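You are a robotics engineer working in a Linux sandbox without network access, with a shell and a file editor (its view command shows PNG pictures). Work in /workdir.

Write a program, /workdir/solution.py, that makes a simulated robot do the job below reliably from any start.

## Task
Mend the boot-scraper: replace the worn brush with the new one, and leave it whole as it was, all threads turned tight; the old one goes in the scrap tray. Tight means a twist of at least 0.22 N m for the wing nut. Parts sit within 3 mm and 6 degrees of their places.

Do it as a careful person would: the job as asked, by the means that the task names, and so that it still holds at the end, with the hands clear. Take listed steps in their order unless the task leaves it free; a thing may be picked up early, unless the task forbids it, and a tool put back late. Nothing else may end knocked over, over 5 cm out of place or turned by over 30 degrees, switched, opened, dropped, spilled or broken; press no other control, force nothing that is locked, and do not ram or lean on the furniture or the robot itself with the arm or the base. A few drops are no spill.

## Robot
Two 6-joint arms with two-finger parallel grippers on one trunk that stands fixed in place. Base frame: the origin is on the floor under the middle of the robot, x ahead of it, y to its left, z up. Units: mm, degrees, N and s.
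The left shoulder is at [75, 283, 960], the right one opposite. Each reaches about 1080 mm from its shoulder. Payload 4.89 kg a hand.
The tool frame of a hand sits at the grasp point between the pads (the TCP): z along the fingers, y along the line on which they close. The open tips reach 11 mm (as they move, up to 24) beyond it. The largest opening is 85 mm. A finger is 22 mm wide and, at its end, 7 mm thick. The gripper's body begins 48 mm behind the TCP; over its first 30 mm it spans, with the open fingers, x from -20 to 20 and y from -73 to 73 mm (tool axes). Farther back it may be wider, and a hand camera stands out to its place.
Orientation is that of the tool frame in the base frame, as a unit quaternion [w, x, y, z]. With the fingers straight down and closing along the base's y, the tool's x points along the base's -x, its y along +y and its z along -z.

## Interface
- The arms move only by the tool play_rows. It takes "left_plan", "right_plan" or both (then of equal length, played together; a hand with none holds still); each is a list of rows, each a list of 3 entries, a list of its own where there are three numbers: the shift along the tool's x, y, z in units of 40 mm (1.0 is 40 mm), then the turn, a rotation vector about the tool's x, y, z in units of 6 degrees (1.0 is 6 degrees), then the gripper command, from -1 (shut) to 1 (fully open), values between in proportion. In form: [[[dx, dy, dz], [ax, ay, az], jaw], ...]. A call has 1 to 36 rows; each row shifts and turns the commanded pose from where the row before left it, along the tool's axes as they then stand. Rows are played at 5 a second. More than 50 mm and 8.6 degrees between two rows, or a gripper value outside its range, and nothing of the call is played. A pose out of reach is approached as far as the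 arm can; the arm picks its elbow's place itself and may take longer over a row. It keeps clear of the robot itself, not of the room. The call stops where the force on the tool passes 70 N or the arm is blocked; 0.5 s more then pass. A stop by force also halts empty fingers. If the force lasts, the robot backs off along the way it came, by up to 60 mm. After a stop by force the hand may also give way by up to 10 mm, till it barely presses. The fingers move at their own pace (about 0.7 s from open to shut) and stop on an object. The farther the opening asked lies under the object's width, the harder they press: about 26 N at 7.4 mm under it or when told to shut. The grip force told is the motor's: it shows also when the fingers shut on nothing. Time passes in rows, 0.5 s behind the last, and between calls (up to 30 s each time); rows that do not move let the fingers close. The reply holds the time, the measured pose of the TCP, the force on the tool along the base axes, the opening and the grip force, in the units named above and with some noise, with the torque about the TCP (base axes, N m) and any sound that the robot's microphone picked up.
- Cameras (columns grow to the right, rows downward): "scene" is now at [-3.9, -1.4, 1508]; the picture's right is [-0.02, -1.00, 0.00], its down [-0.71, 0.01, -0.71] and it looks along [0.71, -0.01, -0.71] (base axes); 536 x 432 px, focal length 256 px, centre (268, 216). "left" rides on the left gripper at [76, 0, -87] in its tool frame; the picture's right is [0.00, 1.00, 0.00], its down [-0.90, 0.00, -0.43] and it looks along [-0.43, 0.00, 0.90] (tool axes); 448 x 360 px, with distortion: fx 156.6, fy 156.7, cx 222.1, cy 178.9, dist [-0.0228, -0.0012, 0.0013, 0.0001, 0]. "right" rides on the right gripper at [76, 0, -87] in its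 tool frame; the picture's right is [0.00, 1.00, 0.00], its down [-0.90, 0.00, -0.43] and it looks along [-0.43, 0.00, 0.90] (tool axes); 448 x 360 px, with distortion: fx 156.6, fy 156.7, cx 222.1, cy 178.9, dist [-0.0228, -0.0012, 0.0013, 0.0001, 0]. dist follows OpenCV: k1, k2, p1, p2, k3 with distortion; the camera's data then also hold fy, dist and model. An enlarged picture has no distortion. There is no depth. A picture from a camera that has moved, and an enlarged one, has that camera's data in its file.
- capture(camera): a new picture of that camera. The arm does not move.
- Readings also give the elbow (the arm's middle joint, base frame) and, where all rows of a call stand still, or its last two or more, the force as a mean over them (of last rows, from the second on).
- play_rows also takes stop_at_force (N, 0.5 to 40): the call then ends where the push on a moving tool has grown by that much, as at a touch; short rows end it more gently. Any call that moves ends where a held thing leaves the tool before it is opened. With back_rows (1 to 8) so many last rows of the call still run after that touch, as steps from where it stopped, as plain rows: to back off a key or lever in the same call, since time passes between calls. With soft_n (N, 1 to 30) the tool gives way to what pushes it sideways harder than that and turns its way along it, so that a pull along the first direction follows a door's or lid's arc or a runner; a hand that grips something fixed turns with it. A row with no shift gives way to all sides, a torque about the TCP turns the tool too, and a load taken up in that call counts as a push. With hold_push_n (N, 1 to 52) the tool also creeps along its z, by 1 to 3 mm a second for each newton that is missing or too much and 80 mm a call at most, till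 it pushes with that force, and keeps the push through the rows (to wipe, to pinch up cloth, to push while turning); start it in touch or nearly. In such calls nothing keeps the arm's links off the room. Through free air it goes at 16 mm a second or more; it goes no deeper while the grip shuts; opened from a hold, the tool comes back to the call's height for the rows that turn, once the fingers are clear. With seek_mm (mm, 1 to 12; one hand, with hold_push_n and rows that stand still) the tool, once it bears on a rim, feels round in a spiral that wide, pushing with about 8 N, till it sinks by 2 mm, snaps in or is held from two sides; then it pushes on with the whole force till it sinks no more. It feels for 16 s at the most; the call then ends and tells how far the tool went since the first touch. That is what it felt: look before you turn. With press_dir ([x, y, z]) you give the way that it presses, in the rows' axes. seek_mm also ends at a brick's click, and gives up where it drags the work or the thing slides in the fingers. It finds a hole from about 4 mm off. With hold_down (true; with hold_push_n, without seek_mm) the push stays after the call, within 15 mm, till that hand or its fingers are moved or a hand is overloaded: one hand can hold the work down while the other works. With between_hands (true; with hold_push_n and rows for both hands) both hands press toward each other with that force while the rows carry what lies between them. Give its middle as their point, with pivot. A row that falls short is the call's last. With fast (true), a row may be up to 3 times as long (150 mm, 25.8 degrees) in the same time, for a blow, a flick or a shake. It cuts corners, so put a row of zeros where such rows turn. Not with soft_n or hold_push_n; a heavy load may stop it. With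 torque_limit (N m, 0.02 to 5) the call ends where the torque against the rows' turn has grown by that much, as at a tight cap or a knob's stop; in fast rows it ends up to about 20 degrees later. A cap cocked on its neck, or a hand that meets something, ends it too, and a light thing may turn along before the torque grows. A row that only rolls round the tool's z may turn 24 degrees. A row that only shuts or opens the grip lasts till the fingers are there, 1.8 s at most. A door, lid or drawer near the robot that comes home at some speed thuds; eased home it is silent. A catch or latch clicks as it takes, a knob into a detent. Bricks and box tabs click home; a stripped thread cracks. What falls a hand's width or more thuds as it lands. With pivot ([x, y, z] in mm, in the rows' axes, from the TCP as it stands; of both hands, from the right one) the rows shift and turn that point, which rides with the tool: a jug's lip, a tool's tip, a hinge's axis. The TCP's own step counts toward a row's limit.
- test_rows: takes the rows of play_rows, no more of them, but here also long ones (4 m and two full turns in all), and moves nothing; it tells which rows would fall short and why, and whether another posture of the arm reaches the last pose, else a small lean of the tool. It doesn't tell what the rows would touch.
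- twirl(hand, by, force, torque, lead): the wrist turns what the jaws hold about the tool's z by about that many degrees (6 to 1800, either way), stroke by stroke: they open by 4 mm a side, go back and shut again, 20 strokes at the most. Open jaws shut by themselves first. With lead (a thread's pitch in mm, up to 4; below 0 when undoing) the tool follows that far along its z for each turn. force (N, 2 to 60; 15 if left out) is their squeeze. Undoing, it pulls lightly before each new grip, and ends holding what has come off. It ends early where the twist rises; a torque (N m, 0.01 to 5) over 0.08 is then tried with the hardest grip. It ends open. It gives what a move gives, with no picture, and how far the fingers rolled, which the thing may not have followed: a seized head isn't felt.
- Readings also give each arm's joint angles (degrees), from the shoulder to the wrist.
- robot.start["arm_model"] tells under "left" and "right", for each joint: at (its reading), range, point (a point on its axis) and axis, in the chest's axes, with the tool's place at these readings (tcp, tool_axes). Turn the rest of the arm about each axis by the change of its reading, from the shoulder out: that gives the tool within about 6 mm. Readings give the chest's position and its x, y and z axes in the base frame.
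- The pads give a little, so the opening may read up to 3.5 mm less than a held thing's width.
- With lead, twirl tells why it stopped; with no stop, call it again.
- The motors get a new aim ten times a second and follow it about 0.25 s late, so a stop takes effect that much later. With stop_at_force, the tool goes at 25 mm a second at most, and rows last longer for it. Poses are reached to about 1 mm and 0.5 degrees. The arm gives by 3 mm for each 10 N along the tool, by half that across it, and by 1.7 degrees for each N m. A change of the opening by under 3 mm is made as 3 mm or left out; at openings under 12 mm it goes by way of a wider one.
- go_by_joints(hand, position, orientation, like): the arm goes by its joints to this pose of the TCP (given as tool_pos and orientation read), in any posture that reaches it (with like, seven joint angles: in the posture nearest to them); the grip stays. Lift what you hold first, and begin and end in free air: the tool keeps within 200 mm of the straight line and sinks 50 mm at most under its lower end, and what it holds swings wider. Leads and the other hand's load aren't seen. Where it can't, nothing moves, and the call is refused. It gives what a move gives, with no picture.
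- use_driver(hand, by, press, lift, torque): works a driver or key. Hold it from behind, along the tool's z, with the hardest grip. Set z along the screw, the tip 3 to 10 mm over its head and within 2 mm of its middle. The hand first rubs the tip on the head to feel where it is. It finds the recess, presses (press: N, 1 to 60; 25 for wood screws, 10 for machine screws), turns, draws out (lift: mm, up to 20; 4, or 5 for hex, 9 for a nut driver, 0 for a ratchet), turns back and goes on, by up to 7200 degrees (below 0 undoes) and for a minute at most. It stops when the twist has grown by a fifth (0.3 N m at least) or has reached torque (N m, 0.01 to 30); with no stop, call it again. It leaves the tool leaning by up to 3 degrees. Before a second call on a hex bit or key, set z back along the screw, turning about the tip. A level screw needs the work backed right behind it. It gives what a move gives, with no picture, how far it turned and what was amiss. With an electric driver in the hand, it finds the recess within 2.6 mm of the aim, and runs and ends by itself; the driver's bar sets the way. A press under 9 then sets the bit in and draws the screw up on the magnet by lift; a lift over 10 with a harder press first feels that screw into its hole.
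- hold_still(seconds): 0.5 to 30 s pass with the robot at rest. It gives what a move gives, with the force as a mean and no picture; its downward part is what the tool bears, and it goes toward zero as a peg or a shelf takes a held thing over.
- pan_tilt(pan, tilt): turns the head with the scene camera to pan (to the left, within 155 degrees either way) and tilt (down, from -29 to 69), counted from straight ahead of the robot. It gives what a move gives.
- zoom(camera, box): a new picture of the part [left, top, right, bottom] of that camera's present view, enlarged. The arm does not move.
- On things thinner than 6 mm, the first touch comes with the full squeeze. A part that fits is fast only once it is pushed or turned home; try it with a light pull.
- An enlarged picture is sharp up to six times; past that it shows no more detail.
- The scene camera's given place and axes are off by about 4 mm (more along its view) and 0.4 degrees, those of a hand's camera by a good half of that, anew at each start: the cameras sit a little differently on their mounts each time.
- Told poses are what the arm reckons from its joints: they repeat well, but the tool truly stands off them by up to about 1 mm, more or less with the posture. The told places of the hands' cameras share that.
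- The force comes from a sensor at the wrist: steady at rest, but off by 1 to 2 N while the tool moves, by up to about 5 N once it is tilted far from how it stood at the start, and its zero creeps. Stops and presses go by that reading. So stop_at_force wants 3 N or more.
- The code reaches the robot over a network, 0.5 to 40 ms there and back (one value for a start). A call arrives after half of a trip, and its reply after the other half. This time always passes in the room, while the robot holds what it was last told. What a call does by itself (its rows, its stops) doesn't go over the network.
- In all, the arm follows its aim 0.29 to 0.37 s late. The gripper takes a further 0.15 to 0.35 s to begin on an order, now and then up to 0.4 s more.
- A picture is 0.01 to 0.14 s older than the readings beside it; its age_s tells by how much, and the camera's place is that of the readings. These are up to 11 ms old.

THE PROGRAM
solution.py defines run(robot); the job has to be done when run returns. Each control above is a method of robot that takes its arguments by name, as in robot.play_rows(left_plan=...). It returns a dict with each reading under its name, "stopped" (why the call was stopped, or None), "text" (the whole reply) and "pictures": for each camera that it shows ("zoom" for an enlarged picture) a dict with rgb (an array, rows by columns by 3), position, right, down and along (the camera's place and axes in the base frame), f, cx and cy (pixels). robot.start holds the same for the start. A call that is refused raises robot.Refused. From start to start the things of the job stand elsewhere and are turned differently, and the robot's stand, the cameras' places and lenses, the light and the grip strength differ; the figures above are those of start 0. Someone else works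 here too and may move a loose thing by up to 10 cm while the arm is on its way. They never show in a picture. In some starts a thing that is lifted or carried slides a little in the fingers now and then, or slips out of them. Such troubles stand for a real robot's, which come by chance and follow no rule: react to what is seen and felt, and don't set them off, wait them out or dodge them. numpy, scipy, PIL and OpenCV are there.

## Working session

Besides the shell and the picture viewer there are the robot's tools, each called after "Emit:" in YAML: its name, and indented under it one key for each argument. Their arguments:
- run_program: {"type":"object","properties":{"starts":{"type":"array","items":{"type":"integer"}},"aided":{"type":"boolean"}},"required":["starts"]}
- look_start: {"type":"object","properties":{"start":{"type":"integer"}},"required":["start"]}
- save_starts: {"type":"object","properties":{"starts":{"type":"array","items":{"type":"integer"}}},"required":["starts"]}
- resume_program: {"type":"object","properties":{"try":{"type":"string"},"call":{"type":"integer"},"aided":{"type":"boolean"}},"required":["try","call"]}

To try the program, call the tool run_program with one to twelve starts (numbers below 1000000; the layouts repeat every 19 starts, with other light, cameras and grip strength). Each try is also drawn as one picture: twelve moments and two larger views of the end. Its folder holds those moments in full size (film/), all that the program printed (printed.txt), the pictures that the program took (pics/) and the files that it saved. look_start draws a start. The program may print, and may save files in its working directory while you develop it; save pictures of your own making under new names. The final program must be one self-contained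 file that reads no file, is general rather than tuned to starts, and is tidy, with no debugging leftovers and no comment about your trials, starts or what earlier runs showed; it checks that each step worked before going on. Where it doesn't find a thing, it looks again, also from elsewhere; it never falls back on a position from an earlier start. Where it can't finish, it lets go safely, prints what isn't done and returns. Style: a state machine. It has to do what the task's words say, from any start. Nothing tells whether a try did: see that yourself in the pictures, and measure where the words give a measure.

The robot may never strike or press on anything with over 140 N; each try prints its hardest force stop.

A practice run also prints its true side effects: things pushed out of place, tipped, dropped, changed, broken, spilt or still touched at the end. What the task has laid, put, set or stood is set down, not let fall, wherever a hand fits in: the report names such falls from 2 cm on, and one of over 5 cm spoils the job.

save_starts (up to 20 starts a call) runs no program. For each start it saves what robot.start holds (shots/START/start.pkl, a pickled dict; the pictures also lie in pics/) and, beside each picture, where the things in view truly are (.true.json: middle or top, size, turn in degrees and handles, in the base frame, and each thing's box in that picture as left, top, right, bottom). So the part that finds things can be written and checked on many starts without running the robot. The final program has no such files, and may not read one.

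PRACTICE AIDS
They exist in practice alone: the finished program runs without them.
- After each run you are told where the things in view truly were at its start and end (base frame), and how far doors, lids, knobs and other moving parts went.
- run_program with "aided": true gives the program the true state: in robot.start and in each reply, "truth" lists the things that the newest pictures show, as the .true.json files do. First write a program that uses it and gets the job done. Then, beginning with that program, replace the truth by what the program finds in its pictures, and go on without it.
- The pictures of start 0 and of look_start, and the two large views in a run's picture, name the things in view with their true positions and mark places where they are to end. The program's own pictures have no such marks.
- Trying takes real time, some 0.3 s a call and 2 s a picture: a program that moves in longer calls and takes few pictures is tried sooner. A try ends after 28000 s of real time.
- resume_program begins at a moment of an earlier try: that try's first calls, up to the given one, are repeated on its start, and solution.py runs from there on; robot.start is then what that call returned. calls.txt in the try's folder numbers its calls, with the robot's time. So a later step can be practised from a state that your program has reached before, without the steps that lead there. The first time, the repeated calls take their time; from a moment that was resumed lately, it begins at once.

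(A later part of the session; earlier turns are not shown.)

```bash
cd /workdir && cat src/g_sight.py
```

```text
# ---------------------------------------------------------------- seeing where things are

EDGE_MATCH = 0.4
PATTERN_MATCH = 0.3
STUD = stud_shape()


class Workplace:
    """The arms, the things, and the ways of finding out where the things are."""

    def __init__(self, robot):
        self.robot = robot
        self.arms = left, right = Arm(robot, "left"), Arm(robot, "right")
        self.scraper = Thing("boot-scraper", scraper_shape(), 360, 0.55)
        self.tray = Thing("scrap tray", tray_shape(), 180, 0.45)
        self.worn = Part("worn brush", BRUSH, brush_shape("worn", "worn"), left, 0, PLATE_TOP)
        self.new = Part("new brush", BRUSH, brush_shape("wood", "straw"), right, 0, PLATE_TOP, "bench")
        self.blocks = {arm.sign: Part(f"{arm.side} side brush", BLOCK, block_shape(), arm, arm.sign,
                                      BLOCK_TOP - BLOCK_HEIGHT) for arm in self.arms}
        self.nuts = {arm.sign: Part(f"{arm.side} wing nut", NUT, nut_shape(), arm, arm.sign, BLOCK_TOP)
                     for arm in self.arms}

    def seat(self, part):
        return self.scraper.at @ part.seat

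    def stud(self, side):
        return self.scraper.at @ pose((0, side * STUD_OFFSET, STUD_TOP))

    def note_stud(self, side, at):
        """Shifts the scraper so that this stud stands at the pose."""
        self.scraper.at = shifted(self.scraper.at, *(at[:2, 3] - self.stud(side)[:2, 3]))

    def rest(self, arm):
        """Takes the hand out of the other hand's way and out of the head's view."""
        if not arm.resting:
            middle = 0.0 if self.scraper.at is None else self.scraper.at[1, 3]
            hold = at_height(arm.tool, 0) if arm.held else hand_pose(0)
            arm.travel(shifted(hold, 480 - hold[0, 3], middle + arm.sign * 420 - hold[1, 3], 200 if arm.held else 340))
            arm.resting = True

    # rough places

    def head_plans(self, middle, halves, cell):
        """Maps from the head's camera: as it stands, then turned."""
        corners = np.array([(middle[0] + x * halves[0], middle[1] + y * halves[1], 0)
                            for x in (-1, 1) for y in (-1, 1)])
        for pan in (None, 0, 25, -25):
            for arm in self.arms:
                self.rest(arm)
            if pan is not None:
                self.robot.pan_tilt(pan=pan, tilt=45)
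            bench = np.mean([arm.bench for arm in self.arms])
            box = View(self.robot.capture(camera="scene")["pictures"]["scene"], bench).box_round(corners, 30)
            yield Plan(View(self.robot.zoom(camera="scene", box=box)["pictures"]["zoom"], bench), middle, halves, cell)

    def plans_round(self, thing, arm):
        """Maps of the bench round the thing's last place: from the hand, the head, and the hand elsewhere."""
        middle, cell = thing.at[:2, 3].copy(), min(thing.shape.spacing, 3.0) + 0.5
        half = 150 + np.linalg.norm(thing.shape.corners[:, :2], axis=1).max()

        def from_hand(x, y):
            tool = arm.tool if arm.held else hand_pose(0)
            x = min(middle[0] + x, self.scraper.at[0, 3] + 40) - (140 if arm.held else 0)
            arm.travel(arm.within_reach(shifted(tool, *((x, middle[1] + y, 250) - tool[:3, 3]))))
            return Plan(arm.look(), middle, (half, half), cell)

        yield from_hand(0, 0)
        yield next(self.head_plans(middle, (half, half), cell))
        for y in (140, -140):
            yield from_hand(-40, y)

    def find(self, thing, plan):
        """Takes the thing's rough place from the map, if the map shows it."""
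        yaws = np.arange(-60, 61, 3) if thing is self.scraper else np.arange(0, thing.period, 4)
        twins = [part.at for part in (*self.nuts.values(), *self.blocks.values())
                 if part is not thing and part.where == "bench" and part.measured]
        at, score = plan.find(thing.shape, yaws, twins)
        if score > thing.likeness:
            thing.at, thing.measured = at, False
        return score > thing.likeness

    def sight(self, thing, arm, close_look):
        """Measures by `close_look`; where that does not see what it expects, searches for the thing first."""
        if not (thing.measured and close_look()):
            thing.measured, last = False, thing.at
            if not any(self.find(thing, plan) and close_look() for plan in self.plans_round(thing, arm)):
                thing.at = last
                raise Trouble(f"the {thing.name} is not to be seen")
            thing.measured = True

    # close looks

    def look_at(self, thing, arm, tool_for, reach=10.0, turn=6.0, rise=0.0):
        """Measures the thing from the tool pose that `tool_for` gives for its place; tells whether it is there."""
        for _ in range(3):
            arm.travel(arm.within_reach(tool_for()))
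            view = arm.look(thing.corners(), reach)
            at, matched = measure(thing.shape, thing.at, view, (reach, reach, rise, 0, 0, turn))
            if matched < EDGE_MATCH:
                return False
            near = distance(at, thing.at) < 0.7 * reach and angle_between(at, thing.at) < max(0.8 * turn, 4)
            thing.at = at
            if near or turn >= thing.period / 2:
                return True
        return False

    def look_at_stud(self, side, arm, tool):
        """Measures a stud's tip from the robot's side, past what the hand holds."""
        aside = -60 * self.scraper.at[:3, 0]
        arm.travel(arm.aimed_at(tool, self.stud(side)[:3, 3], 45, aside))
        block, tip, reach = self.blocks[side], self.stud(side), 10.0
        if block.where == "seat":
            seat = self.seat(block)
            view = arm.look(apply(seat, block.shape.corners[:8]), reach)
            at, matched = measure(block.shape, seat, view, (reach, reach, 0, 0, 0, 5))
            if matched < EDGE_MATCH:
                return False
            tip, reach = at_height(at, STUD_TOP), 2.5
        tip, matched = measure(STUD, tip, arm.look(apply(tip, STUD.corners), reach), (reach, reach, 0, 0, 0, 0))
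        if matched < EDGE_MATCH:
            return False
        self.note_stud(side, tip)
        return True

    def look_at_studs(self, arm, tool):
        """Measures both studs, and with them the scraper's turn."""
        tips = {}
        for side in (arm.sign, -arm.sign):
            if not self.look_at_stud(side, arm, tool):
                return False
            tips[side] = self.stud(side)[:3, 3]
        line = tips[1] - tips[-1]
        if abs(np.linalg.norm(line) - 2 * STUD_OFFSET) > 2:
            return False
        middle = (tips[1] + tips[-1]) / 2
        self.scraper.at = upright((*middle[:2], 0), np.degrees(np.arctan2(-line[0], line[1])))
        return True

    def view_of_load(self, part):
        return part.arm.look(apply(part.arm.tool @ part.in_hand, part.shape.corners), 8, past_load=False)

    def fit_load(self, part, start, view, pitch, roll=0.0):
        spread = (3, 0.4, 3, 0.5, pitch, 0.3 + roll / 3)
        return fit_edges(part.shape, start, [view], spread, part.arm.tool, (2.5, 1.6, 1.0, 0.7, 0.5, 0.4, 0.4))

    def learn_tufts(self, part):
        """Notes how the bristles look while the gripped brush still lies flat."""
        view = self.view_of_load(part)
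        at, matched = self.fit_load(part, part.arm.tool @ part.in_hand, view, 0)
        if matched < EDGE_MATCH:
            raise Trouble(f"the {part.name} cannot be made out between the fingers")
        part.in_hand, part.tufts = inverse(part.arm.tool) @ at, Tufts(view, at)

    def look_at_load(self, part):
        """Measures how the part sits between the fingers; tells whether it could."""
        tool, view = part.arm.tool, self.view_of_load(part)
        roll = 28 if part.kind is NUT and part.arm.width < NUT.width - 10 else 6 if part.kind is NUT else 0
        for ranges in ((2.5, 0, 2, 0, 2, roll), (14, 0, 12, 0, 20, min(roll, 6))):
            at, matched = self.fit_load(part, search_edges(part.shape, tool @ part.in_hand, view, ranges, tool),
                                        view, 3, roll)
            if part.tufts and matched > EDGE_MATCH:
                for reach in (15, 2):
                    at, likeness = part.tufts.pitched(view, at, reach)
                    at, matched = self.fit_load(part, at, view, 0)
                matched *= likeness > PATTERN_MATCH
            if matched > EDGE_MATCH:
                part.in_hand = inverse(tool) @ at
                return True
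        return False

    def calibrate(self, arm):
        """Learns how the camera sits on the hand from views round the side brush, and the bench's height by touch."""
        block, nut = self.blocks[arm.sign], self.nuts[arm.sign]
        arm.grip(OPEN)

        def views_round():
            block.at, views, places = self.seat(block), [], []
            arm.mount[:] = 0
            for yaw, ahead in ((90, 0), (0, 0), (-90, 0), (-90, 45)):
                tool = self.scraper.at @ pose((0, arm.sign * STUD_OFFSET, 0)) @ hand_pose(TRAVEL_HEIGHT + 8, yaw)
                arm.travel(arm.within_reach(tool @ pose((-ahead / 2, -ahead, 0))))
                views.append(arm.look(block.corners()[:8], 12))
                at, matched = measure(block.shape, block.at, views[-1], (14, 14, 0, 0, 0, 4))
                if matched < EDGE_MATCH / 2:
                    return None
                places.append(at)
            block.at = shifted(places[0], *((places[2][:3, 3] - places[0][:3, 3]) / 2))
            arm.mount[:3] = (block.at[:3, 3] - places[0][:3, 3]) @ views[0].told[:3, :3]
            return views if fit(views) else None

        def fit(views):
            block.at, matched = fit_edges(block.shape, block.at, views, (3, 3, 0, 0, 0, 2), None,
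                                          (4, 3, 2, 1.2, 0.8, 0.5, 0.4), (2.5, 2.5, 2.5, 0.25, 0.25, 0.25))
            return matched > EDGE_MATCH

        seen = []
        self.sight(self.scraper, arm, lambda: seen.append(views_round()) or seen[-1])
        views = seen[-1]
        nut.at, matched = measure(nut.shape, at_height(block.at, BLOCK_TOP), views[1], (2, 2, 0, 0, 0, 90))
        if matched < EDGE_MATCH:
            raise Trouble(f"the {nut.name} is not on its side brush")
        self.scraper.at = upright(self.scraper.at[:3, 3], yaw_of(block.at @ inverse(block.seat)))
        self.note_stud(arm.sign, nut.at)
        straddle = min((nut.at @ hand_pose(fingertip_reach(32), yaw) for yaw in (0, 180)),
                       key=lambda tool: abs(arm.twist(tool)))
        arm.travel(at_height(straddle, TRAVEL_HEIGHT + 8))
        arm.grip(32.0)
        arm.move(shifted(straddle, z=12), 15)
        if not arm.feel(shifted(straddle, z=-12), 3):
            raise Trouble(f"the fingers did not touch the {block.name}")
        error = arm.tool[2, 3] - straddle[2, 3]
        arm.bench += error
        for view in views:
            view.told[2, 3] -= error
        arm.mount[:3] += error * views[0].told[2, :3]
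        arm.move(shifted(arm.tool, z=8))
        arm.calibrated = fit(views)
        if not arm.calibrated:
            raise Trouble(f"the {arm.side} camera's views do not agree")
```

```bash
cd /workdir && cat src/h_job.py
```

```text
# ---------------------------------------------------------------- the job

TIGHT = 0.38                # N m; well over the least that counts as tight
TRIES = 6                   # for each step of the agenda
PARKING = {NUT: ((-85, 195), 34.0), BLOCK: ((-138, 75), 42.0)}     # place by the scraper, and room needed


class Job(Workplace):
    """The state machine. Each state is a method that returns the next state."""

    def __init__(self, robot):
        super().__init__(robot)
        nuts, blocks = self.nuts, self.blocks
        self.agenda = [(nuts[1], "bench"), (nuts[-1], "bench"), (blocks[-1], "bench"), (blocks[1], "bench"),
                       (self.worn, "tray"), (self.new, "seat"),
                       (blocks[-1], "seat"), (blocks[1], "seat"), (nuts[1], "seat"), (nuts[-1], "seat")]
        self.troubles = 0

    @property
    def part(self):
        return self.agenda[0][0]

    @property
    def goal(self):
        return self.agenda[0][1]

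    @property
    def arm(self):
        return self.part.arm

    def run(self, state):
        while state:
            try:
                state = state()
            except Trouble as trouble:
                print(f"{state.__name__}: {trouble}")
                self.troubles += 1
                state = self.recover if self.troubles < TRIES else self.give_up

    # ---- states

    def survey(self):
        """Finds the scraper, the tray and the new brush with the head's camera."""
        middle, halves = (800, 0), (400, 800)
        self.find(self.scraper, Plan(View(self.robot.start["pictures"]["scene"], BENCH_HEIGHT), middle, halves, 5))
        missing = [self.scraper, self.tray, self.new]
        for plan in self.head_plans(middle, halves, 5):
            missing = [thing for thing in missing if not self.find(thing, plan)]
            if not missing:
                return self.choose
        print("Not to be found: " + ", ".join(thing.name for thing in missing))
        return self.give_up

    def choose(self):
        """Picks the state that brings the agenda's first part nearer to its goal."""
        while self.agenda and self.part.where == self.goal:
            self.agenda.pop(0)
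            self.troubles = 0
        if not self.agenda:
            return self.finish
        for arm in self.arms:
            if arm is not self.arm:
                self.rest(arm)
        if not self.arm.calibrated:
            return self.learn_camera
        if self.goal == "bench" and self.part.parking is None:
            return self.find_parking
        if self.part.where == "hand":
            return self.put_on if self.goal == "seat" else self.lay_down
        if self.part.kind is NUT and self.part.where in ("seat", "thread"):
            return self.reach_nut
        return self.pick_up

    def learn_camera(self):
        self.calibrate(self.arm)
        return self.choose

    def find_parking(self):
        """Chooses the bare place nearest to the part's usual one by the scraper."""
        part, arm = self.part, self.arm
        (x, y), room = PARKING[part.kind]
        turned = upright((0, 0, 0), yaw_of(self.scraper.at if part.kind is NUT else self.seat(part)))
        centre = (part.shape.corners.min(0) + part.shape.corners.max(0)) / 2 * (1, 1, 0)
        wish = apply(self.scraper.at, (x, y * part.stud, 0)) + apply(turned, centre)
        for aside in ((0, 0), (0, 80 * part.stud), (-40, -80 * part.stud)):
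            arm.travel(arm.aimed_at(at_height(arm.tool if arm.held else hand_pose(0), 200), wish, 0, aside))
            plan = Plan(arm.look(), wish[:2], (150, 200), 2.5)
            cells = plan.grid[plan.clearance() >= room]
            ahead, along, _ = apply(inverse(self.scraper.at), cells).T
            cells = cells[(ahead < -40) & (np.hypot(ahead, np.abs(along) - STUD_OFFSET) > 120)]
            if len(cells):
                part.parking = pose(cells[np.linalg.norm(cells - wish, axis=1).argmin()]) @ turned @ pose(-centre)
                return self.choose
        raise Trouble(f"there is no bare place for the {part.name}")

    def reach_nut(self):
        """Finds a nut on its stud and brings the open fingers down beside it."""
        nut, arm = self.part, self.arm
        arm.grip(HUB_OPENING)
        self.sight(self.scraper, arm, lambda: self.look_at_nut(nut))
        hub = self.hub_grip(nut)
        arm.travel(at_height(hub, arm.tool[2, 3]))
        if arm.feel(hub, 8, 5):
            raise Trouble(f"the fingers met something beside the {nut.name}")
        return self.screw_on if self.goal == "seat" else self.unscrew

    def unscrew(self):
        nut, arm = self.part, self.arm
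        for _ in range(20):
            stroke = self.take_hub(nut)
            arm.play(arm.roll_rows(stroke, pitch=THREAD_PITCH))
            self.note_turn(nut, stroke)
            if not arm.feel(shifted(arm.tool, z=10), 5):
                self.hold(nut, hand_pose(HUB_GRIP_HEIGHT))
                arm.rise()
                return self.choose
        raise Trouble(f"the {nut.name} does not come off")

    def pick_up(self):
        part, arm, kind = self.part, self.arm, self.part.kind
        if self.goal == "tray":
            self.sight_tray()
        arm.grip(OPEN)
        self.sight_part(part)
        grip = self.grip_for(part)
        tool = part.at @ grip
        arm.travel(arm.within_reach(at_height(tool, arm.tool[2, 3])))
        arm.grip(kind.opening)
        arm.move(at_height(tool, part.corners()[:, 2].max() + 30), 25)
        if arm.feel(tool, 10, 5):
            raise Trouble(f"the fingers met something beside the {part.name}")
        arm.shut_on(kind.width, part.name)
        on_studs = part.where == "seat"
        self.hold(part, grip)
        if kind is BRUSH:
            self.learn_tufts(part)
        if on_studs:
            self.slide(part, STUD_TOP + 8)
        arm.rise()
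        return self.choose

    def lay_down(self):
        """Sets the part on the bench or into the tray."""
        part, arm = self.part, self.arm
        self.look_at_load(part)
        place = self.tray_place() if self.goal == "tray" else self.turned_for(part, part.parking, 0)
        part.parking = None
        arm.travel(at_height(place @ inverse(part.in_hand), arm.safe_height()))
        for height in (45, 8):
            self.look_at_load(part)
            if arm.feel(shifted(place, z=height) @ inverse(part.in_hand), 6, 5):
                raise Trouble(f"something is in the way of the {part.name}")
        if not arm.feel(shifted(place, z=-14) @ inverse(part.in_hand), part.kind.press):
            raise Trouble(f"the {part.name} did not come down on its place")
        part.at = place
        self.let_go(part, self.goal)
        self.sight_part(part)
        return self.choose

    def put_on(self):
        """Brings the part over its stud or studs."""
        part, arm = self.part, self.arm
        if part.kind is BRUSH:
            self.swing(self.seat(part), 90 * arm.sign)

        def look():
            tool = at_height(self.over_seat(part, 0), arm.safe_height())
            return self.look_at_stud(part.stud, arm, tool) if part.stud else self.look_at_studs(arm, tool)

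        self.sight(self.scraper, arm, look)
        self.look_at_load(part)
        arm.travel(self.over_seat(part, STUD_TOP + 9))
        if not self.look_at_load(part):
            raise Trouble(f"the {part.name} cannot be made out between the fingers")
        return self.start_thread if part.kind is NUT else self.slide_down

    def slide_down(self):
        """Works a brush over the studs' tips and shoulders, then lowers it to its seat."""
        part, arm = self.part, self.arm
        for level in (STUD_TOP, STUD_SHOULDER):
            for radius in (1.3, 1.8, 2.4):
                arm.move(self.over_seat(part, level + 1.5), 4)
                arm.wiggle(self.over_seat(part, level - 4), radius)
                if self.look_at_load(part) and part.feet().max() < level - 2.2:
                    break
            else:
                raise Trouble(f"the {part.name} does not go over a stud")
        height = part.seat[2, 3]
        self.slide(part, height + 5)
        if not arm.feel(self.over_seat(part, height - 8), part.kind.press):
            raise Trouble(f"the {part.name} did not come down on its seat")
        self.let_go(part, "seat")
        self.sight_part(part)
        return self.choose

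    def start_thread(self):
        """Sets the nut on the stud's tip, turns it under a light push, and pulls to try the thread."""
        nut, arm = self.part, self.arm
        arm.move(self.over_seat(nut, STUD_TOP + 3), 4)
        if not arm.feel(self.over_seat(nut, STUD_TOP - 5), 3):
            raise Trouble(f"the {nut.name} missed its stud")
        nut.at = upright(self.stud(nut.stud)[:3, 3], yaw_of(arm.tool @ nut.in_hand))
        arm.play(arm.roll_rows(180, 15), hold_push_n=4)
        if not arm.feel(shifted(arm.tool, z=10), 8):
            raise Trouble(f"the thread did not take the {nut.name}")
        self.note_turn(nut, 180)
        arm.held, nut.where = None, "thread"
        return self.screw_on

    def screw_on(self):
        """Runs the nut down until it bears, slowly for the last turn."""
        nut, arm = self.part, self.arm
        for _ in range(16):
            stroke = self.take_hub(nut)
            before, step = arm.twist(arm.tool), 10 if nut.at[2, 3] > BLOCK_TOP + THREAD_PITCH else 5
            bears = arm.play(arm.roll_rows(stroke, step, THREAD_PITCH), torque_limit=0.2)
            self.note_turn(nut, before - arm.twist(arm.tool))
            if bears:
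                return self.tighten
        raise Trouble(f"the {nut.name} does not come to bear")

    def tighten(self):
        """Turns on in small steps until the twist is reached, and looks that the nut sits on the side brush."""
        nut, arm = self.part, self.arm
        if arm.twist(arm.tool) < 70 - WRIST_TURN:
            self.take_hub(nut)
        twists = [0.0, 0.0]
        while min(twists[-2:]) < TIGHT:
            if len(twists) > 40 or arm.twist(arm.tool) < -WRIST_TURN or len(twists) > 12 and max(twists) < 0.12:
                raise Trouble(f"the {nut.name} does not get tight")
            twists.append(arm.wring(4 if twists[-1] < 0.2 else 2 if twists[-1] < TIGHT else 0.5))
        arm.grip(HUB_OPENING)
        self.sight(self.scraper, arm, lambda: self.look_at_nut(nut))
        if nut.at[2, 3] > BLOCK_TOP + 2.5:
            raise Trouble(f"the {nut.name} stands over its seat")
        nut.where = "seat"
        print(f"The {nut.name} is tight: {max(twists):.2f} N m.")
        return self.choose

    def recover(self):
        """Lifts the hand clear, with the part if it still has it, to go on with a fresh look."""
        part, arm = self.part, self.arm
        if self.scraper.at is None or self.tray.at is None or self.new.at is None:
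            return self.survey
        if arm.held and arm.width < 6:
            part.at = upright((*arm.tool[:2, 3], 0), 0)
            arm.held, part.where, part.measured = None, "bench", False
        if not arm.held:
            arm.grip(part.kind.opening)
        else:
            self.look_at_load(part)
            if part.kind is not NUT and distance(arm.tool @ part.in_hand, self.seat(part)) < 8:
                self.slide(part, STUD_TOP + 8)
        arm.feel(at_height(arm.tool, max(arm.safe_height(), arm.tool[2, 3])), 15, 5)
        return self.choose

    def give_up(self):
        """Sets down what is held, takes the hands away and tells what is left."""
        for arm in self.arms:
            try:
                if arm.held:
                    arm.feel(at_height(arm.tool, 20), 4, 3)
                    self.let_go(arm.held, "bench")
                self.rest(arm)
            except Trouble as trouble:
                print(f"give_up: {trouble}")
        print("Not done: " + "; ".join(f"{part.name} to the {goal}" for part, goal in self.agenda))

    def finish(self):
        for arm in self.arms:
            self.rest(arm)
        print("Done: the new brush is in, both wing nuts are tight and the worn brush is in the scrap tray.")

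    # ---- helpers of the states

    def hold(self, part, grip):
        part.arm.held, part.where, part.in_hand, part.tufts = part, "hand", inverse(grip), None

    def let_go(self, part, where):
        arm = part.arm
        arm.held, part.where, part.measured = None, where, True
        arm.grip(part.kind.opening)
        arm.move(shifted(arm.tool, z=part.kind.hover), 25)

    def turned_for(self, part, place, yaw):
        """Of the like ways in which the held part can lie at the place, the one that turns the hand nearest to `yaw`."""
        ways = [place @ upright((0, 0, 0), turn) for turn in range(0, 360, part.period)]
        return min(ways, key=lambda way: abs(wrap(yaw_of(way @ inverse(part.in_hand) @ DOWN) - yaw)))

    def over_seat(self, part, height):
        """The tool that holds the part in line with its seat, with its foot at the height."""
        seat = at_height(self.seat(part), height)
        if part.kind is NUT:
            return self.turned_for(part, seat @ upright((0, 0, 0), 90), 90) @ inverse(part.in_hand)
        return self.turned_for(part, seat, 90 * part.arm.sign) @ inverse(part.in_hand)

    def slide(self, part, height):
        """Takes the held part along its studs to a height, and levels it on the way whenever it has tipped."""
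        arm = part.arm
        for _ in range(8):
            now = arm.tool @ part.in_hand
            if np.abs(part.feet() - height).max() < 2.5:
                return
            level = self.turned_for(part, at_height(self.seat(part), now[2, 3]), yaw_of(arm.tool @ DOWN))
            if tilt_of(now) > 1.5:
                arm.move(level @ inverse(part.in_hand))
            arm.feel(shifted(level, z=np.clip(height - now[2, 3], -45, 45)) @ inverse(part.in_hand), 10, 4)
            self.look_at_load(part)
        raise Trouble(f"the {part.name} sticks on a stud")

    def grip_for(self, part):
        """The tool in the part's axes: as upright as the arm's reach allows, here and over the part's seat."""
        arm, kind, best = part.arm, part.kind, (-np.inf, None)
        lift = STUD_TOP + 8
        yaws = sorted(kind.grip_yaws, key=lambda yaw: abs(wrap(yaw_of(part.at) + yaw - 20 * arm.sign)))
        for lean, yaw in itertools.product(kind.leans, yaws):
            grip = hand_pose(kind.grip_height, yaw, lean)
            places = [at_height(part.at, lift)]
            if self.goal == "seat" and kind is not NUT:
                seat = at_height(self.seat(part), lift)
                places.append(seat if kind is BLOCK else seat @ upright((0, 0, 0), 90 + 90 * arm.sign - yaw))
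            spare = min(arm.spare_reach(place @ grip) for place in places)
            if abs(arm.twist(part.at @ grip)) < WRIST_TURN and spare > best[0]:
                best = (spare, grip)
                if spare > 10:
                    break
        return best[1] if best[1] is not None else hand_pose(kind.grip_height, yaws[0])

    def swing(self, place, yaw):
        """Turns a held brush for the place, well in front of whatever stands behind the scraper."""
        part, arm = self.part, self.arm
        tool = at_height(self.turned_for(part, place, yaw) @ inverse(part.in_hand), arm.safe_height())
        if angle_between(tool, arm.tool) > 15:
            arm.travel(shifted(arm.tool, x=min(self.scraper.at[0, 3] - 60 - arm.tool[0, 3], 0)))
            arm.move(shifted(tool, *(arm.tool[:2, 3] - tool[:2, 3])))

    def sight_part(self, part):
        """Measures a part that lies on the bench, in the tray or on its seat."""
        arm = part.arm

        def look():
            return self.look_at(part, arm, lambda: shifted(part.at @ self.grip_for(part), z=part.kind.hover))

        def look_on_seat():
            part.at = self.seat(part)
            if part.kind is BRUSH:
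                seen = self.look_at_studs(arm, hand_pose(TRAVEL_HEIGHT, 90 * arm.sign))
                part.at = self.seat(part)
                return seen
            if not look():
                return False
            self.note_stud(part.stud, part.at)
            return True

        if part.where == "seat":
            self.sight(self.scraper, arm, look_on_seat)
        else:
            self.sight(part, arm, look)

    def sight_tray(self):
        tray, arm = self.tray, self.arm
        self.sight(tray, arm, lambda: self.look_at(
            tray, arm, lambda: pose(tray.at[:3, 3]) @ hand_pose(230), reach=14))

    def tray_place(self):
        """Where the worn brush is to lie; the tray is measured again from beside it."""
        part, arm, tray = self.part, self.arm, self.tray

        def place():
            return self.turned_for(part, at_height(tray.at, TRAY_FLOOR), 0)

        def beside():
            tool = at_height(place() @ inverse(part.in_hand), arm.safe_height() + 10)
            return shifted(tool, x=-50, y=-110)

        arm.travel(shifted(arm.tool, *(beside()[:2, 3] - arm.tool[:2, 3])))
        self.swing(place(), 0)
        self.sight(tray, arm, lambda: self.look_at(tray, arm, beside, reach=14))
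        return place()

    def look_at_nut(self, nut):
        """Measures a nut on its stud, by way of the side brush under it."""
        arm, block = nut.arm, self.blocks[nut.stud]
        block.at = self.seat(block)
        tool = arm.tool if distance(arm.tool, block.at) < 20 else pose(block.at[:3, 3]) @ hand_pose(0)
        if not self.look_at(block, arm, lambda: shifted(tool, *(at_height(block.at, 160)[:3, 3] - tool[:3, 3]))):
            return False
        start = at_height(block.at, BLOCK_TOP + 3)
        view = arm.look(apply(start, nut.shape.corners), 10)
        nut.at, matched = measure(nut.shape, start, view, (2.5, 2.5, 3.5, 0, 0, 90))
        if matched > EDGE_MATCH:
            self.note_stud(nut.stud, nut.at)
        return matched > EDGE_MATCH

    def hub_grip(self, nut):
        """The tool across the nut's hub, turned so that the wrist has most of a half turn to give."""
        way = 1 if self.goal == "seat" else -1
        tools = [nut.at @ hand_pose(HUB_GRIP_HEIGHT, yaw) for yaw in (0, 180)]
        return max((tool for tool in tools if abs(nut.arm.twist(tool)) <= WRIST_TURN),
                   key=lambda tool: way * nut.arm.twist(tool))

    def take_hub(self, nut):
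        """Opens, turns back and grips the nut's hub; returns the stroke that the wrist then has to give."""
        arm, hub = nut.arm, self.hub_grip(nut)
        arm.grip(HUB_OPENING)
        back = arm.twist(arm.tool) - arm.twist(hub)
        arm.play(arm.rows_along(arm.way_to(hub @ pose(turn=(0, 0, -back)), 10)) + arm.roll_rows(back))
        arm.shut_on(HUB_WIDTH, nut.name)
        way = 1 if self.goal == "seat" else -1
        return way * min(180, WRIST_TURN + way * arm.twist(hub))

    def note_turn(self, nut, angle):
        height = max(nut.at[2, 3] - THREAD_PITCH * angle / 360, BLOCK_TOP)
        nut.at = at_height(nut.at @ upright((0, 0, 0), -angle), height)


def run(robot):
    job = Job(robot)
    job.run(job.survey)
```

```bash
cd /workdir && cat dev/build.py dev/tail.py dev/drop.py dev/x4.py dev/ed.py dev/cases.py dev/t9.py dev/t11.py dev/lg.sh; ls runs
```

```text
import sys,glob,pickle,base64,re
src=''.join(open(f).read() for f in sorted(glob.glob('/workdir/src/*.py')))
a=dict(x.split('=',1) for x in sys.argv[1:] if '=' in x)
if 'final' not in sys.argv:
    body=src.split('# ---- states')[1].split('# ---- helpers')[0]
    states=re.findall(r'    def (\w+)\(self\)',body)
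    res=None
    if 'resume' in a:
        d,c=a['resume'].split(':'); f=glob.glob(f'/workdir/runs/{d}*/**/dev.pkl',recursive=True)[0]
        res=base64.b64encode(pickle.load(open(f,'rb'))['snaps'][int(c)]).decode()
    src+=open('/workdir/dev/tail.py').read()+f'\nSTATES={states!r}\nRESUME={res!r}\nSTOP={a.get("stop")}\n'
    if 'extra' in a: src+=open(a['extra']).read()
open('/workdir/solution.py','w').write(src); compile(src,'s','exec'); print(len(src.split('\n')),'lines')


# ======== dev harness
import pickle, time, base64, io, traceback, os, zlib
np.set_printoptions(precision=2, suppress=True, linewidth=250)
_DEV = dict(calls=0, truth=[], pic=None, clock=0, fits=[], job=None)
import builtins
_LOG = []
def print(*a): _LOG.append(' '.join(str(x) for x in a))
def _p(at): return f"{at[:3,3]} yaw {yaw_of(at):.1f} tilt {tilt_of(at):.1f}"
class _Proxy:
    def __init__(s, r): s._r = r; s.start = r.start; s.Refused = r.Refused
    def __getattr__(s, name):
        f = getattr(s._r, name)
        def g(**k):
            r = f(**k); _DEV['calls'] += 1
            if r.get('truth'): _DEV['truth'] = r['truth']
            if name in ('capture', 'zoom'): _DEV['pic'] = _DEV['calls']
            elif name == 'play_rows':
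                h = 'left' if 'left_plan' in k else 'right'; _DEV['clock'] = r['clock']
                o = {a: b for a, b in k.items() if not a.endswith('plan')}
                tx = [l[:130] for l in r['text'].split('\n') if 'joints allow' not in l and not l.startswith(('left_', 'right_', 'chest', 'head', 'clock', 'stops so far', 'left joints', 'right joints', 'truth'))]
                q = r[h + '_orientation']; R = np.eye(4); R[:3, :3] = Rotation.from_quat(np.roll(q, -1)).as_matrix(); R = R @ DOWN
                print(f"  #{_DEV['calls']} t{r['clock']} {h[0]} n{len(k[h+'_plan'])} {o or ''} p{r[h+'_tool_pos']} y{yaw_of(R):.1f} l{tilt_of(R):.1f} F{r[h+'_ft_force']} T{r[h+'_ft_torque']} w{r[h+'_grip_width']} {tx or ''}")
            return r
        return g
_View0 = View.__init__
def _vi(s, picture, *a, **k):
    _View0(s, picture, *a, **k); s.pic = _DEV['pic']
View.__init__ = _vi
def _truth(at):
    best = None
    for t in _DEV['truth']:
        if 'centre' in t:
            d = np.hypot(*(np.array(t['centre'][:2]) - at[:2, 3])) + abs(t['foot_top_z'][0] - 740 - at[2, 3])
            if best is None or d < best[0]: best = (d, t)
    return f"| T {best[1]['name']} {best[1]['centre'][:2]} z{best[1]['foot_top_z'][0]-740} y{best[1]['yaw']} t{best[1]['tilt']}" if best and best[0] < 40 else ''
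_fit0 = fit_edges
def fit_edges(shape, start, views, spread, *a, **k):
    at, q = _fit0(shape, start, views, spread, *a, **k)
    name = shape.name
    print(f"FIT pic{views[0].pic} {name} q{q:.2f} {_p(at)} {_truth(at)}" + (f" mount {views[0].mount}" if len(views) > 1 else ''))
    v = views[0]
    _DEV['fits'].append(dict(pic=v.pic, name=name, start=start, at=at, q=q, told=v.told.copy(), mount=v.mount.copy(), blockers=v.blockers, args=_DEV.get('search')))
    return at, q
_search0 = search_edges
def search_edges(shape, start, view, ranges, axes=None):
    _DEV['search'] = (start, ranges, axes); return _search0(shape, start, view, ranges, axes)
def _named(n):
    f = globals()[n + '_shape']
    def g(*a):
        s = f(*a); s.name = n if not a else a[1]; return s
    globals()[n + '_shape'] = g
for _n in ('nut', 'block', 'brush', 'scraper', 'tray'): _named(_n)
STUD.name = 'stud'
_pit0 = Tufts.pitched
def _pit(s, *a):
    at, q = _pit0(s, *a); print(f"FIT tufts q{q:.2f} {_p(at)}"); return at, q
Tufts.pitched = _pit
_find0 = Plan.find
def _find(s, shape, *a):
    at, q = _find0(s, shape, *a); print(f"COL pic{s.view.pic} {shape.name} q{q:.2f} {at is not None and _p(at)} {at is not None and _truth(at)}"); return at, q
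Plan.find = _find
def _snapshot(job, state):
    def sp(t):
        t.tuftsd = getattr(t, 'tufts', None) and t.tufts.__dict__
        return {k: v for k, v in t.__dict__.items() if k in ('at', 'measured', 'where', 'in_hand', 'parking', 'tuftsd', 'attitude')}
    things = [job.scraper, job.tray, job.worn, job.new, *job.blocks.values(), *job.nuts.values()]
    return pickle.dumps(dict(state=state.__name__, calls=_DEV['calls'], left=len(job.agenda), things=[sp(t) for t in things],
        arms=[dict(opening=a.opening, bench=a.bench, mount=a.mount.copy(), calibrated=a.calibrated, resting=a.resting, held=a.held and things.index(a.held)) if not a.held else dict(opening=a.opening, bench=a.bench, mount=a.mount.copy(), calibrated=a.calibrated, resting=a.resting, held=things.index(a.held)) for a in job.arms],
        start=_DEV['start']))
def _slim(start):
    s = {k: v for k, v in start.items() if k not in ('truth', 'text')}
    s['pictures'] = {c: {k: (np.zeros_like(v) if k == 'rgb' else v) for k, v in p.items()} for c, p in start['pictures'].items()}
    return zlib.compress(pickle.dumps(s))
def run(robot):
    px = _Proxy(robot); snaps = {}
    if RESUME:
        sn = pickle.loads(base64.b64decode(RESUME)); now = robot.start
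        _DEV['start'] = sn['start']; px.start = pickle.loads(zlib.decompress(sn['start'])); job = Job(px)
        things = [job.scraper, job.tray, job.worn, job.new, *job.blocks.values(), *job.nuts.values()]
        for t, d in zip(things, sn['things']):
            t.__dict__.update(d)
            if d.get('tuftsd'): t.tufts = Tufts.__new__(Tufts); t.tufts.__dict__.update(d['tuftsd'])
        if 'left_tool_pos' not in now: now = robot.hold_still(seconds=0.5); sn['calls'] += 1
        for a, d in zip(job.arms, sn['arms']):
            a.mount[:] = d.pop('mount'); h = d.pop('held'); a.held = None if h is None else things[h]; a.__dict__.update(d); a.reading = now
        job.agenda = job.agenda[len(job.agenda) - sn['left']:]; _DEV['calls'] = sn['calls']; first = sn['state']
    else:
        _DEV['start'] = _slim(robot.start); job = Job(px); first = 'survey'
    def traced(name):
        f = getattr(job, name)
        def g():
            print(f"STATE {name} call {_DEV['calls']} t{_DEV['clock']} {job.agenda[0][0].name + '>' + job.agenda[0][1] if job.agenda else ''} cpu {time.process_time():.0f}")
            snaps.setdefault(_DEV['calls'], _snapshot(job, g))
            if STOP and STOP(job, name): return None
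            return f()
        g.__name__ = name; return g
    for name in STATES: setattr(job, name, traced(name))
    try: job.run(getattr(job, first))
    except Exception: print(traceback.format_exc())
    finally:
        pickle.dump(dict(fits=_DEV["fits"], snaps=snaps), open("dev.pkl", "wb")); open("log.txt", "w").write("\n".join(_LOG) + "\n")
        builtins.print("\n".join([l for l in _LOG if not l.startswith(("  #", "FIT", "COL", "STATE", "PROBE"))][-12:]))

# ---- dev: made drops. DROPS: {(part name, goal): path length}
import random
_play0 = Arm.play
_DROP = dict(path=0.0, part=None)
def _play(arm, rows, pressing=False, **options):
    job = _DEV['job']
    if arm.held is not _DROP['part']: _DROP.update(part=arm.held, path=0.0)
    key = arm.held and (arm.held.name, job.goal)
    if key in DROPS and arm.held.where == 'hand':
        for k, row in enumerate(rows):
            step = 40 * np.linalg.norm(row[0])
            if _DROP['path'] + step >= DROPS[key]:
                share = (DROPS[key] - _DROP['path']) / step; del DROPS[key]
                held, arm.held, keep = arm.held, None, arm.opening
                arm.opening = min(85, arm.width + 22)
                part_row = [[share * v for v in row[0]], [share * v for v in row[1]], row[2]]
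                batch = rows[:k] + [part_row, [[0.4 * v for v in row[0]], [0.4 * v for v in row[1]], arm.row()[2]]] + [arm.row()] * 4
                _play0(arm, batch[-36:] if len(batch) > 36 else batch)
                arm.held = held; print(f"DROP {key} at {_p(arm.tool @ held.in_hand)}")
                raise Slip(f"the {held.name} left the fingers")
            _DROP['path'] += step
    return _play0(arm, rows, pressing, **options)
Arm.play = _play
_init0 = Job.__init__
def _init(s, r):
    _init0(s, r); _DEV['job'] = s
    seed = int(abs(_DEV_seed(r)) * 10); plan_drops(random.Random(seed + SALT))
    print('DROPS', {k: round(v) for k, v in DROPS.items()})
def _DEV_seed(r): return r.start['left_tool_pos'][0] + 7 * r.start['right_tool_pos'][1]
Job.__init__ = _init
DROPS = {}
class Slip(Trouble): pass
SALT = 0
def plan_drops(r):
    for side in ('left', 'right'):
        DROPS[side + ' wing nut', 'bench'] = r.uniform(15, 170); DROPS[side + ' side brush', 'bench'] = r.uniform(85, 200)
    DROPS['worn brush', 'tray'] = r.uniform(110, 420); DROPS['new brush', 'seat'] = r.uniform(200, 520)
_CASES = []
def _recover(job):
    part, arm = job.part, job.arm
    if not arm.held:
        print('other trouble'); arm.held = None; arm.grip(OPEN); arm.rise()
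        job.agenda.pop(0); part.where = 'gone'; job.troubles = 0
        return None if part is job.new else job.choose
    P = (arm.tool @ part.in_hand)[:3, 3]; arm.held = None; arm.grip(OPEN)
    case = dict(part=part.name, P=P, wide=[], close=[], side=arm.side)
    def rec(v): return dict(pic=v.pic, told=v.told.copy(), mount=v.mount.copy(), blockers=v.blockers)
    def go(x, y, z):
        arm.travel(arm.within_reach(pose((min(x + 76, job.scraper.at[0, 3] + 30), y, 0)) @ hand_pose(z)))
    arm.move(arm.within_reach(at_height(arm.tool, 220)))
    truth = {}
    for dx, dy in ((-120, 110), (-120, -110), (0, 0)):
        go(P[0] + dx, P[1] + dy, 230); case['wide'].append(rec(arm.look()))
        for t in _DEV['truth']:
            if 'centre' in t and not any(u['name'] == t['name'] and np.linalg.norm(np.subtract(u['centre'], t['centre'])) < 3 for u in truth.values()): truth[len(truth)] = t
    name = part.name.replace('left ', '').replace('right ', '')
    others = [q for q in (*job.nuts.values(), *job.blocks.values()) if q is not part and q.shape.name == part.shape.name]
    opos = [(job.seat(q) if q.where == 'seat' else q.at)[:2, 3] for q in others]
    cands = [t for t in truth.values() if t['name'] == name]
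    if opos and len(cands) > 1: cands = [max(cands, key=lambda t: np.linalg.norm(np.array(t['centre'][:2]) - opos[0]))]
    case['truth'] = list(truth.values()); case['true'] = cands[0] if cands else None
    print('CASE', part.name, 'from', P - (*job.scraper.at[:2, 3], 0), cands and (np.array(cands[0]['centre']) - (*job.scraper.at[:2, 3], 740), cands[0]['yaw'], cands[0]['tilt']))
    if cands:
        c = np.array(cands[0]['centre']) - (0, 0, 740); r = np.linalg.norm(cands[0]['size']) / 2
        pts = c + r * np.vstack([np.eye(3), -np.eye(3)]) * (1, 1, 0.5 if r > 100 else 1)
        for dx, dy in ((0, -110), (-130, 0), (0, 110)):
            go(c[0] + dx, c[1] + dy, max(160, cands[0]['foot_top_z'][1] - 740 + 40)); case['close'].append(rec(arm.look(pts, 12)))
        part.at = pose(c)
    things = [job.scraper, job.tray, job.worn, job.new, *job.blocks.values(), *job.nuts.values()]
    case['known'] = {t.name: (getattr(t, 'where', None), None if t.at is None else t.at.copy()) for t in things}
    _CASES.append(case); pickle.dump(_CASES, open('cases.pkl', 'wb'))
    job.agenda.pop(0); part.where = 'gone'; job.troubles = 0
    return None if part is job.new else job.choose
_recover.__name__ = 'recover'
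Job.recover = _recover
import os; os.chdir('/workdir')
def sub(f,a,b,n=1):
    s=open(f).read(); assert s.count(a)>=1,(f,a); s=s.replace(a,b) if n==0 else s.replace(a,b,n); open(f,'w').write(s)
def between(f,a,b,new):
    s=open(f).read(); i=s.index(a); j=s.index(b,i); open(f,'w').write(s[:i]+new+s[j:])
A,B,C,D,E,F,G,H=['src/'+n for n in sorted(os.listdir('src')) if n[0] in 'abcdefgh' and n[1]=='_']
import sys; sys.path.insert(0,'/workdir/dev')
from common import *
def cases(runs):
    out=[]
    for d in sorted(glob.glob(f'/workdir/runs/{runs}*')):
        if not os.path.exists(d+'/cases.pkl'): continue
        n=os.path.basename(d); pm=picmap(n)
        for c in pickle.load(open(d+'/cases.pkl','rb')):
            if not c['true'] or c['true']['centre'][2]<700: continue
            c['run']=n; c['pm']=pm; out.append(c)
    return out
def vw(c,f):
    v=View(load(c['pm'][f['pic']]),740,f['mount'].copy(),f['blockers']); v.told=f['told'].copy(); return v
if __name__=='__main__':
    cs=[c for c in cases(sys.argv[1]) if sys.argv[2] in c['part']]
    sheet([cv2.resize(vw(c,f).rgb.astype(np.uint8),None,fx=.7,fy=.7,interpolation=cv2.INTER_AREA) for c in cs for f in c['close']],6)
import sys; sys.path.insert(0,'/workdir/dev')
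from cases import *
S=SHAPES()
def shape_of(n): return S['nut'] if 'nut' in n else S['block'] if 'side' in n else S['worn'] if 'worn' in n else S['straw'] if 'new' in n else S['tray'] if 'tray' in n else S['scraper']
def pin(v):
    if v.dist is not None:
        K=np.array([[v.focal[0],0,v.centre[0]],[0,v.focal[1],v.centre[1]],[0,0,1]]); v.rgb=cv2.undistort(v.rgb,K,np.array(v.dist)); v.dist=None; v.smooth=cv2.GaussianBlur(np.sqrt(v.rgb+8),(0,0),0.8)
    return v
_top={}
FOUND={}
def known_of(c):
    s=int(c['run'].split('start')[1]); sc=c['known']['boot-scraper'][1]
    if s not in _top: _top[s]=Plan(View(load(f'shots/{s}/pics/000_scene'),740),(800,0),(400,800),5).bench_top()
    out=[(_top[s],np.eye(4)),(S['scraper'],sc)]
    T={t['name']:t for t in c['truth']}
    for n,(w,at) in c['known'].items():
        if n in(c['part'],'boot-scraper'): continue
        if w=='seat':
            side=1 if 'left' in n else -1 if 'right' in n else 0
            out.append((shape_of(n),sc@upright((0,105*side,100 if 'nut' in n else 30 if side else 12),-90*(side or 1))))
        elif w=='gone':
            if (c['run'],n) in FOUND: out.append((shape_of(n),FOUND[c['run'],n]))
        elif n in T: out.append((shape_of(n),upright((*T[n]['centre'][:2],0),T[n]['yaw'])))
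    return out
def err(c,shape,at): return np.linalg.norm(apply(at,shape.centre)-np.subtract(c['true']['centre'],(0,0,740))), tilt_of(at)-c['true']['tilt']
if __name__=='__main__':
  for c in cases(sys.argv[1]):
    shape=shape_of(c['part']); known=known_of(c); t0=time.process_time()
    wide=[Clues(pin(vw(c,f)),shape,known) for f in c['wide']]; t1=time.process_time()
    r=likely_poses(shape,wide,np.array([*c['P'][:2],55]),(200,200,55)); t2=time.process_time()
    close=[Clues(vw(c,f),shape,known) for f in c['close']]
    r2=likely_poses(shape,close+wide[2:],np.subtract(c['true']['centre'],(0,0,740))+3,np.ones(3)*(shape.radius*.7+8))
    FOUND[c['run'],c['part']]=r2[0][0]
    print(c['run'],c['part'],'tilt',c['true']['tilt'],'| wide %.2f e%.0f t%.0f'%(r[0][1],*err(c,shape,r[0][0])),'| close %.2f e%.1f t%.0f'%(r2[0][1],*err(c,shape,r2[0][0])),'| %.1f %.1f %.1f'%(t1-t0,t2-t1,time.process_time()-t2),flush=True)
import sys; sys.path.insert(0,'/workdir/dev')
from t9 import *
COLOURS['grey']=((0.4,0.14,-0.35),(0.1,0.12,0.45)); MIXTURES['worn']=('dark','grey'); MIXTURES['straw2']=('straw','wood','brown')
S['straw'].colours=['wood','straw2']; S['worn'].colours=['grey','dark']
out={}; ims=[]
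for c in cases('018'):
    shape=shape_of(c['part']); known=known_of(c)
    known[0]=(Plan(vw(c,c['wide'][0]),c['P'][:2],(400,500),4).bench_top(),np.eye(4))
    vs=[vw(c,f) for f in c['close']]
    close=[Clues(v,shape,known) for v in vs]
    r=likely_poses(shape,close,np.subtract(c['true']['centre'],(0,0,740)),np.ones(3)*(shape.radius*.5))
    res=[]
    for at,q in r[:30:3]:
        k=shape.radius/22
        a,m=fit_edges(shape,at,vs,(3*k**.5,)*3+(6,)*3,pose(apply(at,shape.centre)),[x*k**.7 for x in(2.5,2,1.4,1,.7,.5,.4)])
        res.append((m,q,a))
    m,q,a=max(res,key=lambda x:x[0]); FOUND[c['run'],c['part']]=a
    print(c['run'],c['part'],'q%.2f m%.2f e%.1f t%.1f'%(q,m,*err(c,shape,a)),np.round([x[0] for x in res],2),flush=True)
    if err(c,shape,a)[0]<4 and abs(err(c,shape,a)[1])<4: out[c['run'],c['part']]=a
    ims.append(overlay(vs[1],[(shape,a)],.7))
pickle.dump(out,open('dev/true018.pkl','wb')); sheet(ims,6)
#!/bin/bash
# lg.sh run from to
f=$(ls -d /workdir/runs/$1*)/log.txt
sed -n "${2:-1},${3:-\$}p" $f | sed "s/{'stop_at_force': \([0-9.]*\)}/saf\1/; s/, /,/g; s/  */ /g; s/\[\"stopped in row \([0-9]*\)[^]]*force on the tool changed.*/STOP\1/" | cut -c1-${W:-150}
002_start0
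003_start0
004_start0
005_start0
006_start0
007_start0
008_start0
009_start0
010_start0
011_start0
012_start0
013_start0
014_start0
015_start0
016_start0
017_start1
017_start2
017_start3
017_start4
017_start5
017_start6
018_start10
018_start13
018_start14
018_start7
018_start8
018_start9
```

```bash
cd /workdir && grep -l "left the tool" runs/*/log.txt runs/*/*/log.txt 2>/dev/null; for f in $(grep -l "left the tool" runs/*/log.txt); do echo == $f; grep -n -B3 -A1 "left the tool" $f | cut -c1-260 | head -24; done; ls runs/017_start6; cat dev/common.py
```

```text
runs/017_start4/log.txt
runs/017_start6/log.txt
runs/018_start14/log.txt
== runs/017_start4/log.txt
264-FIT pic229 block q0.71 [685.22 108.23 114.82] yaw -90.2 tilt 0.2 | T side brush [685.0, 96.0] z115.0 y-90.0 t0
265-  #230 t393.5 l n5  p[547.7, 79.5, 914.2] y-90.2 l0.4 F[0.3, -0.3, -1.7] T[0.04, 0.06, 0.0] w54.0 
266-FIT pic231 block q0.65 [548.19  78.73 114.4 ] yaw -90.2 tilt 0.4 | T side brush [547.0, 67.0] z114.0 y-90.0 t0
267:  #232 t397.1 l n14 {'stop_at_force': 6} p[548.1, 79.7, 844.2] y-90.2 l0.4 F[-0.1, -0.4, -0.5] T[0.08, 0.01, 0.02] w36.8 ['stopped in row 14 (left hand): the held thing left the tool; the commanded pose is now the measured one']
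268-lay_down: the left side brush left the fingers
== runs/017_start6/log.txt
257-  #224 t384.9 l n1  p[785.5, 3.9, 828.1] y-90.0 l0.1 F[0.2, -0.1, 0.2] T[0.0, 0.0, 0.0] w54.0 
258-  #225 t388.0 l n12 {'stop_at_force': 10} p[785.6, 4.3, 873.4] y-89.6 l0.2 F[0.0, 0.1, -2.3] T[-0.01, -0.01, 0.0] w54.0 
259-FIT pic226 block q0.73 [785.69   4.44  75.19] yaw -89.6 tilt 0.3 | T side brush [786.0, -7.0] z75.0 y-90.0 t0
260:  #227 t390.4 l n10 {'stop_at_force': 10} p[785.5, 4.6, 913.1] y-89.6 l0.2 F[0.0, 0.0, -1.0] T[-0.01, 0.0, -0.01] w38.4 ['stopped in row 10 (left hand): the held thing left the tool; the commanded pose is now the measured one']
261-pick_up: the left side brush left the fingers
--
348-  #280 t461.2 r n10 {'stop_at_force': 10} p[809.4, -440.3, 765.3] y16.7 l0.3 F[-0.3, 0.3, -0.1] T[-0.07, -0.02, 0.02] w66.4 
349-  #281 t463.1 r n1  p[809.3, -440.2, 765.3] y16.7 l0.3 F[-3.0, 1.5, 4.5] T[-0.24, -0.01, -0.02] w54.0 
350-FIT pic282 straw q0.96 [ 810.33 -439.97    0.01] yaw 16.8 tilt 0.2 | T new brush [811.0, -440.0] z0.0 y-164.0 t0
351:  #283 t464.7 r n5  p[808.9, -440.2, 879.4] y16.7 l0.1 F[-0.3, 0.1, -0.9] T[-0.02, -0.01, 0.0] w40.7 ['stopped in row 5 (right hand): the held thing left the tool; the commanded pose is now the measured one']
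352-pick_up: the new brush left the fingers
== runs/018_start14/log.txt
227-  #202 t327.2 r n1  p[686.1, -7.1, 827.7] y90.6 l0.2 F[0.3, -0.8, 0.5] T[0.07, 0.07, -0.02] w54.1 
228-  #203 t330.2 r n12 {'stop_at_force': 10} p[686.3, -7.3, 871.8] y90.2 l0.3 F[0.4, -0.2, -1.3] T[0.02, 0.07, -0.03] w54.1 
229-FIT pic204 block q0.83 [686.18  -7.02  74.35] yaw 90.1 tilt 0.5 | T side brush [686.0, 6.0] z74.0 y90.0 t0
230:  #205 t332.4 r n10 {'stop_at_force': 10} p[686.2, -7.0, 901.8] y90.0 l0.1 F[0.7, -0.2, -0.1] T[0.03, 0.1, -0.02] w27.6 ['stopped in row 8 (right hand): the held thing left the tool; the commanded pose is now the measured one']
231-pick_up: the right side brush left the fingers
calls.txt
dev.pkl
film
film.png
log.txt
pics
printed.txt
solution.py
import sys,glob,json,time,pickle; sys.path.insert(0,'/workdir/dev')
from vis import load
from PIL import Image
exec(''.join(open(f).read() for f in sorted(glob.glob('/workdir/src/*.py'))))
np.set_printoptions(precision=2,suppress=True,linewidth=200)
def overlay(view,items,k=2,text=None):
    im=cv2.resize(view.rgb.astype(np.uint8),None,fx=k,fy=k,interpolation=cv2.INTER_CUBIC)
    for shape,at in items:
        pts,_=visible_edges(shape,at,view)
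        for p in view.pixels(apply(at,pts)): cv2.circle(im,(int(((p[0]+.5)*k-.5)*16),int(((p[1]+.5)*k-.5)*16)),int(10*max(k,1.4)),(0,255,255),-1,cv2.LINE_AA,4)
    if text: cv2.putText(im,text,(3,14),0,.45,(255,255,0),1,cv2.LINE_AA)
    return im
def sheet(ims,cols,out='/workdir/pics/m.png'):
    h=max(i.shape[0] for i in ims); w=max(i.shape[1] for i in ims)
    W=np.zeros((h*((len(ims)+cols-1)//cols),w*cols,3),np.uint8)
    for k,i in enumerate(ims): W[(k//cols)*h:(k//cols)*h+i.shape[0],(k%cols)*w:(k%cols)*w+i.shape[1]]=i
    Image.fromarray(W).save(out)
import os
def rundir(n): return glob.glob(f'/workdir/runs/{n}*')[0]
def picmap(n):
    d=rundir(n); calls=[int(l.split()[0]) for l in open(d+'/calls.txt') if l.split() and l.split()[-1] in('zoom','capture')]
    pics=sorted((f for f in glob.glob(d+'/pics/*.png') if not os.path.basename(f).startswith('000')),key=lambda f:int(os.path.basename(f).split('_')[0]))
    return dict(zip(calls[len(calls)-len(pics):],pics))
def fits(n): return pickle.load(open(rundir(n)+'/dev.pkl','rb'))['fits']
def view_of(n,f):
    v=View(load(picmap(n)[f['pic']]),740,f['mount'].copy(),f['blockers']); v.told=f['told'].copy(); return v
SHAPES=lambda: dict(nut=nut_shape(),block=block_shape(),worn=brush_shape('worn','worn'),straw=brush_shape('wood','straw'),scraper=scraper_shape(),tray=tray_shape(),stud=stud_shape())
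```

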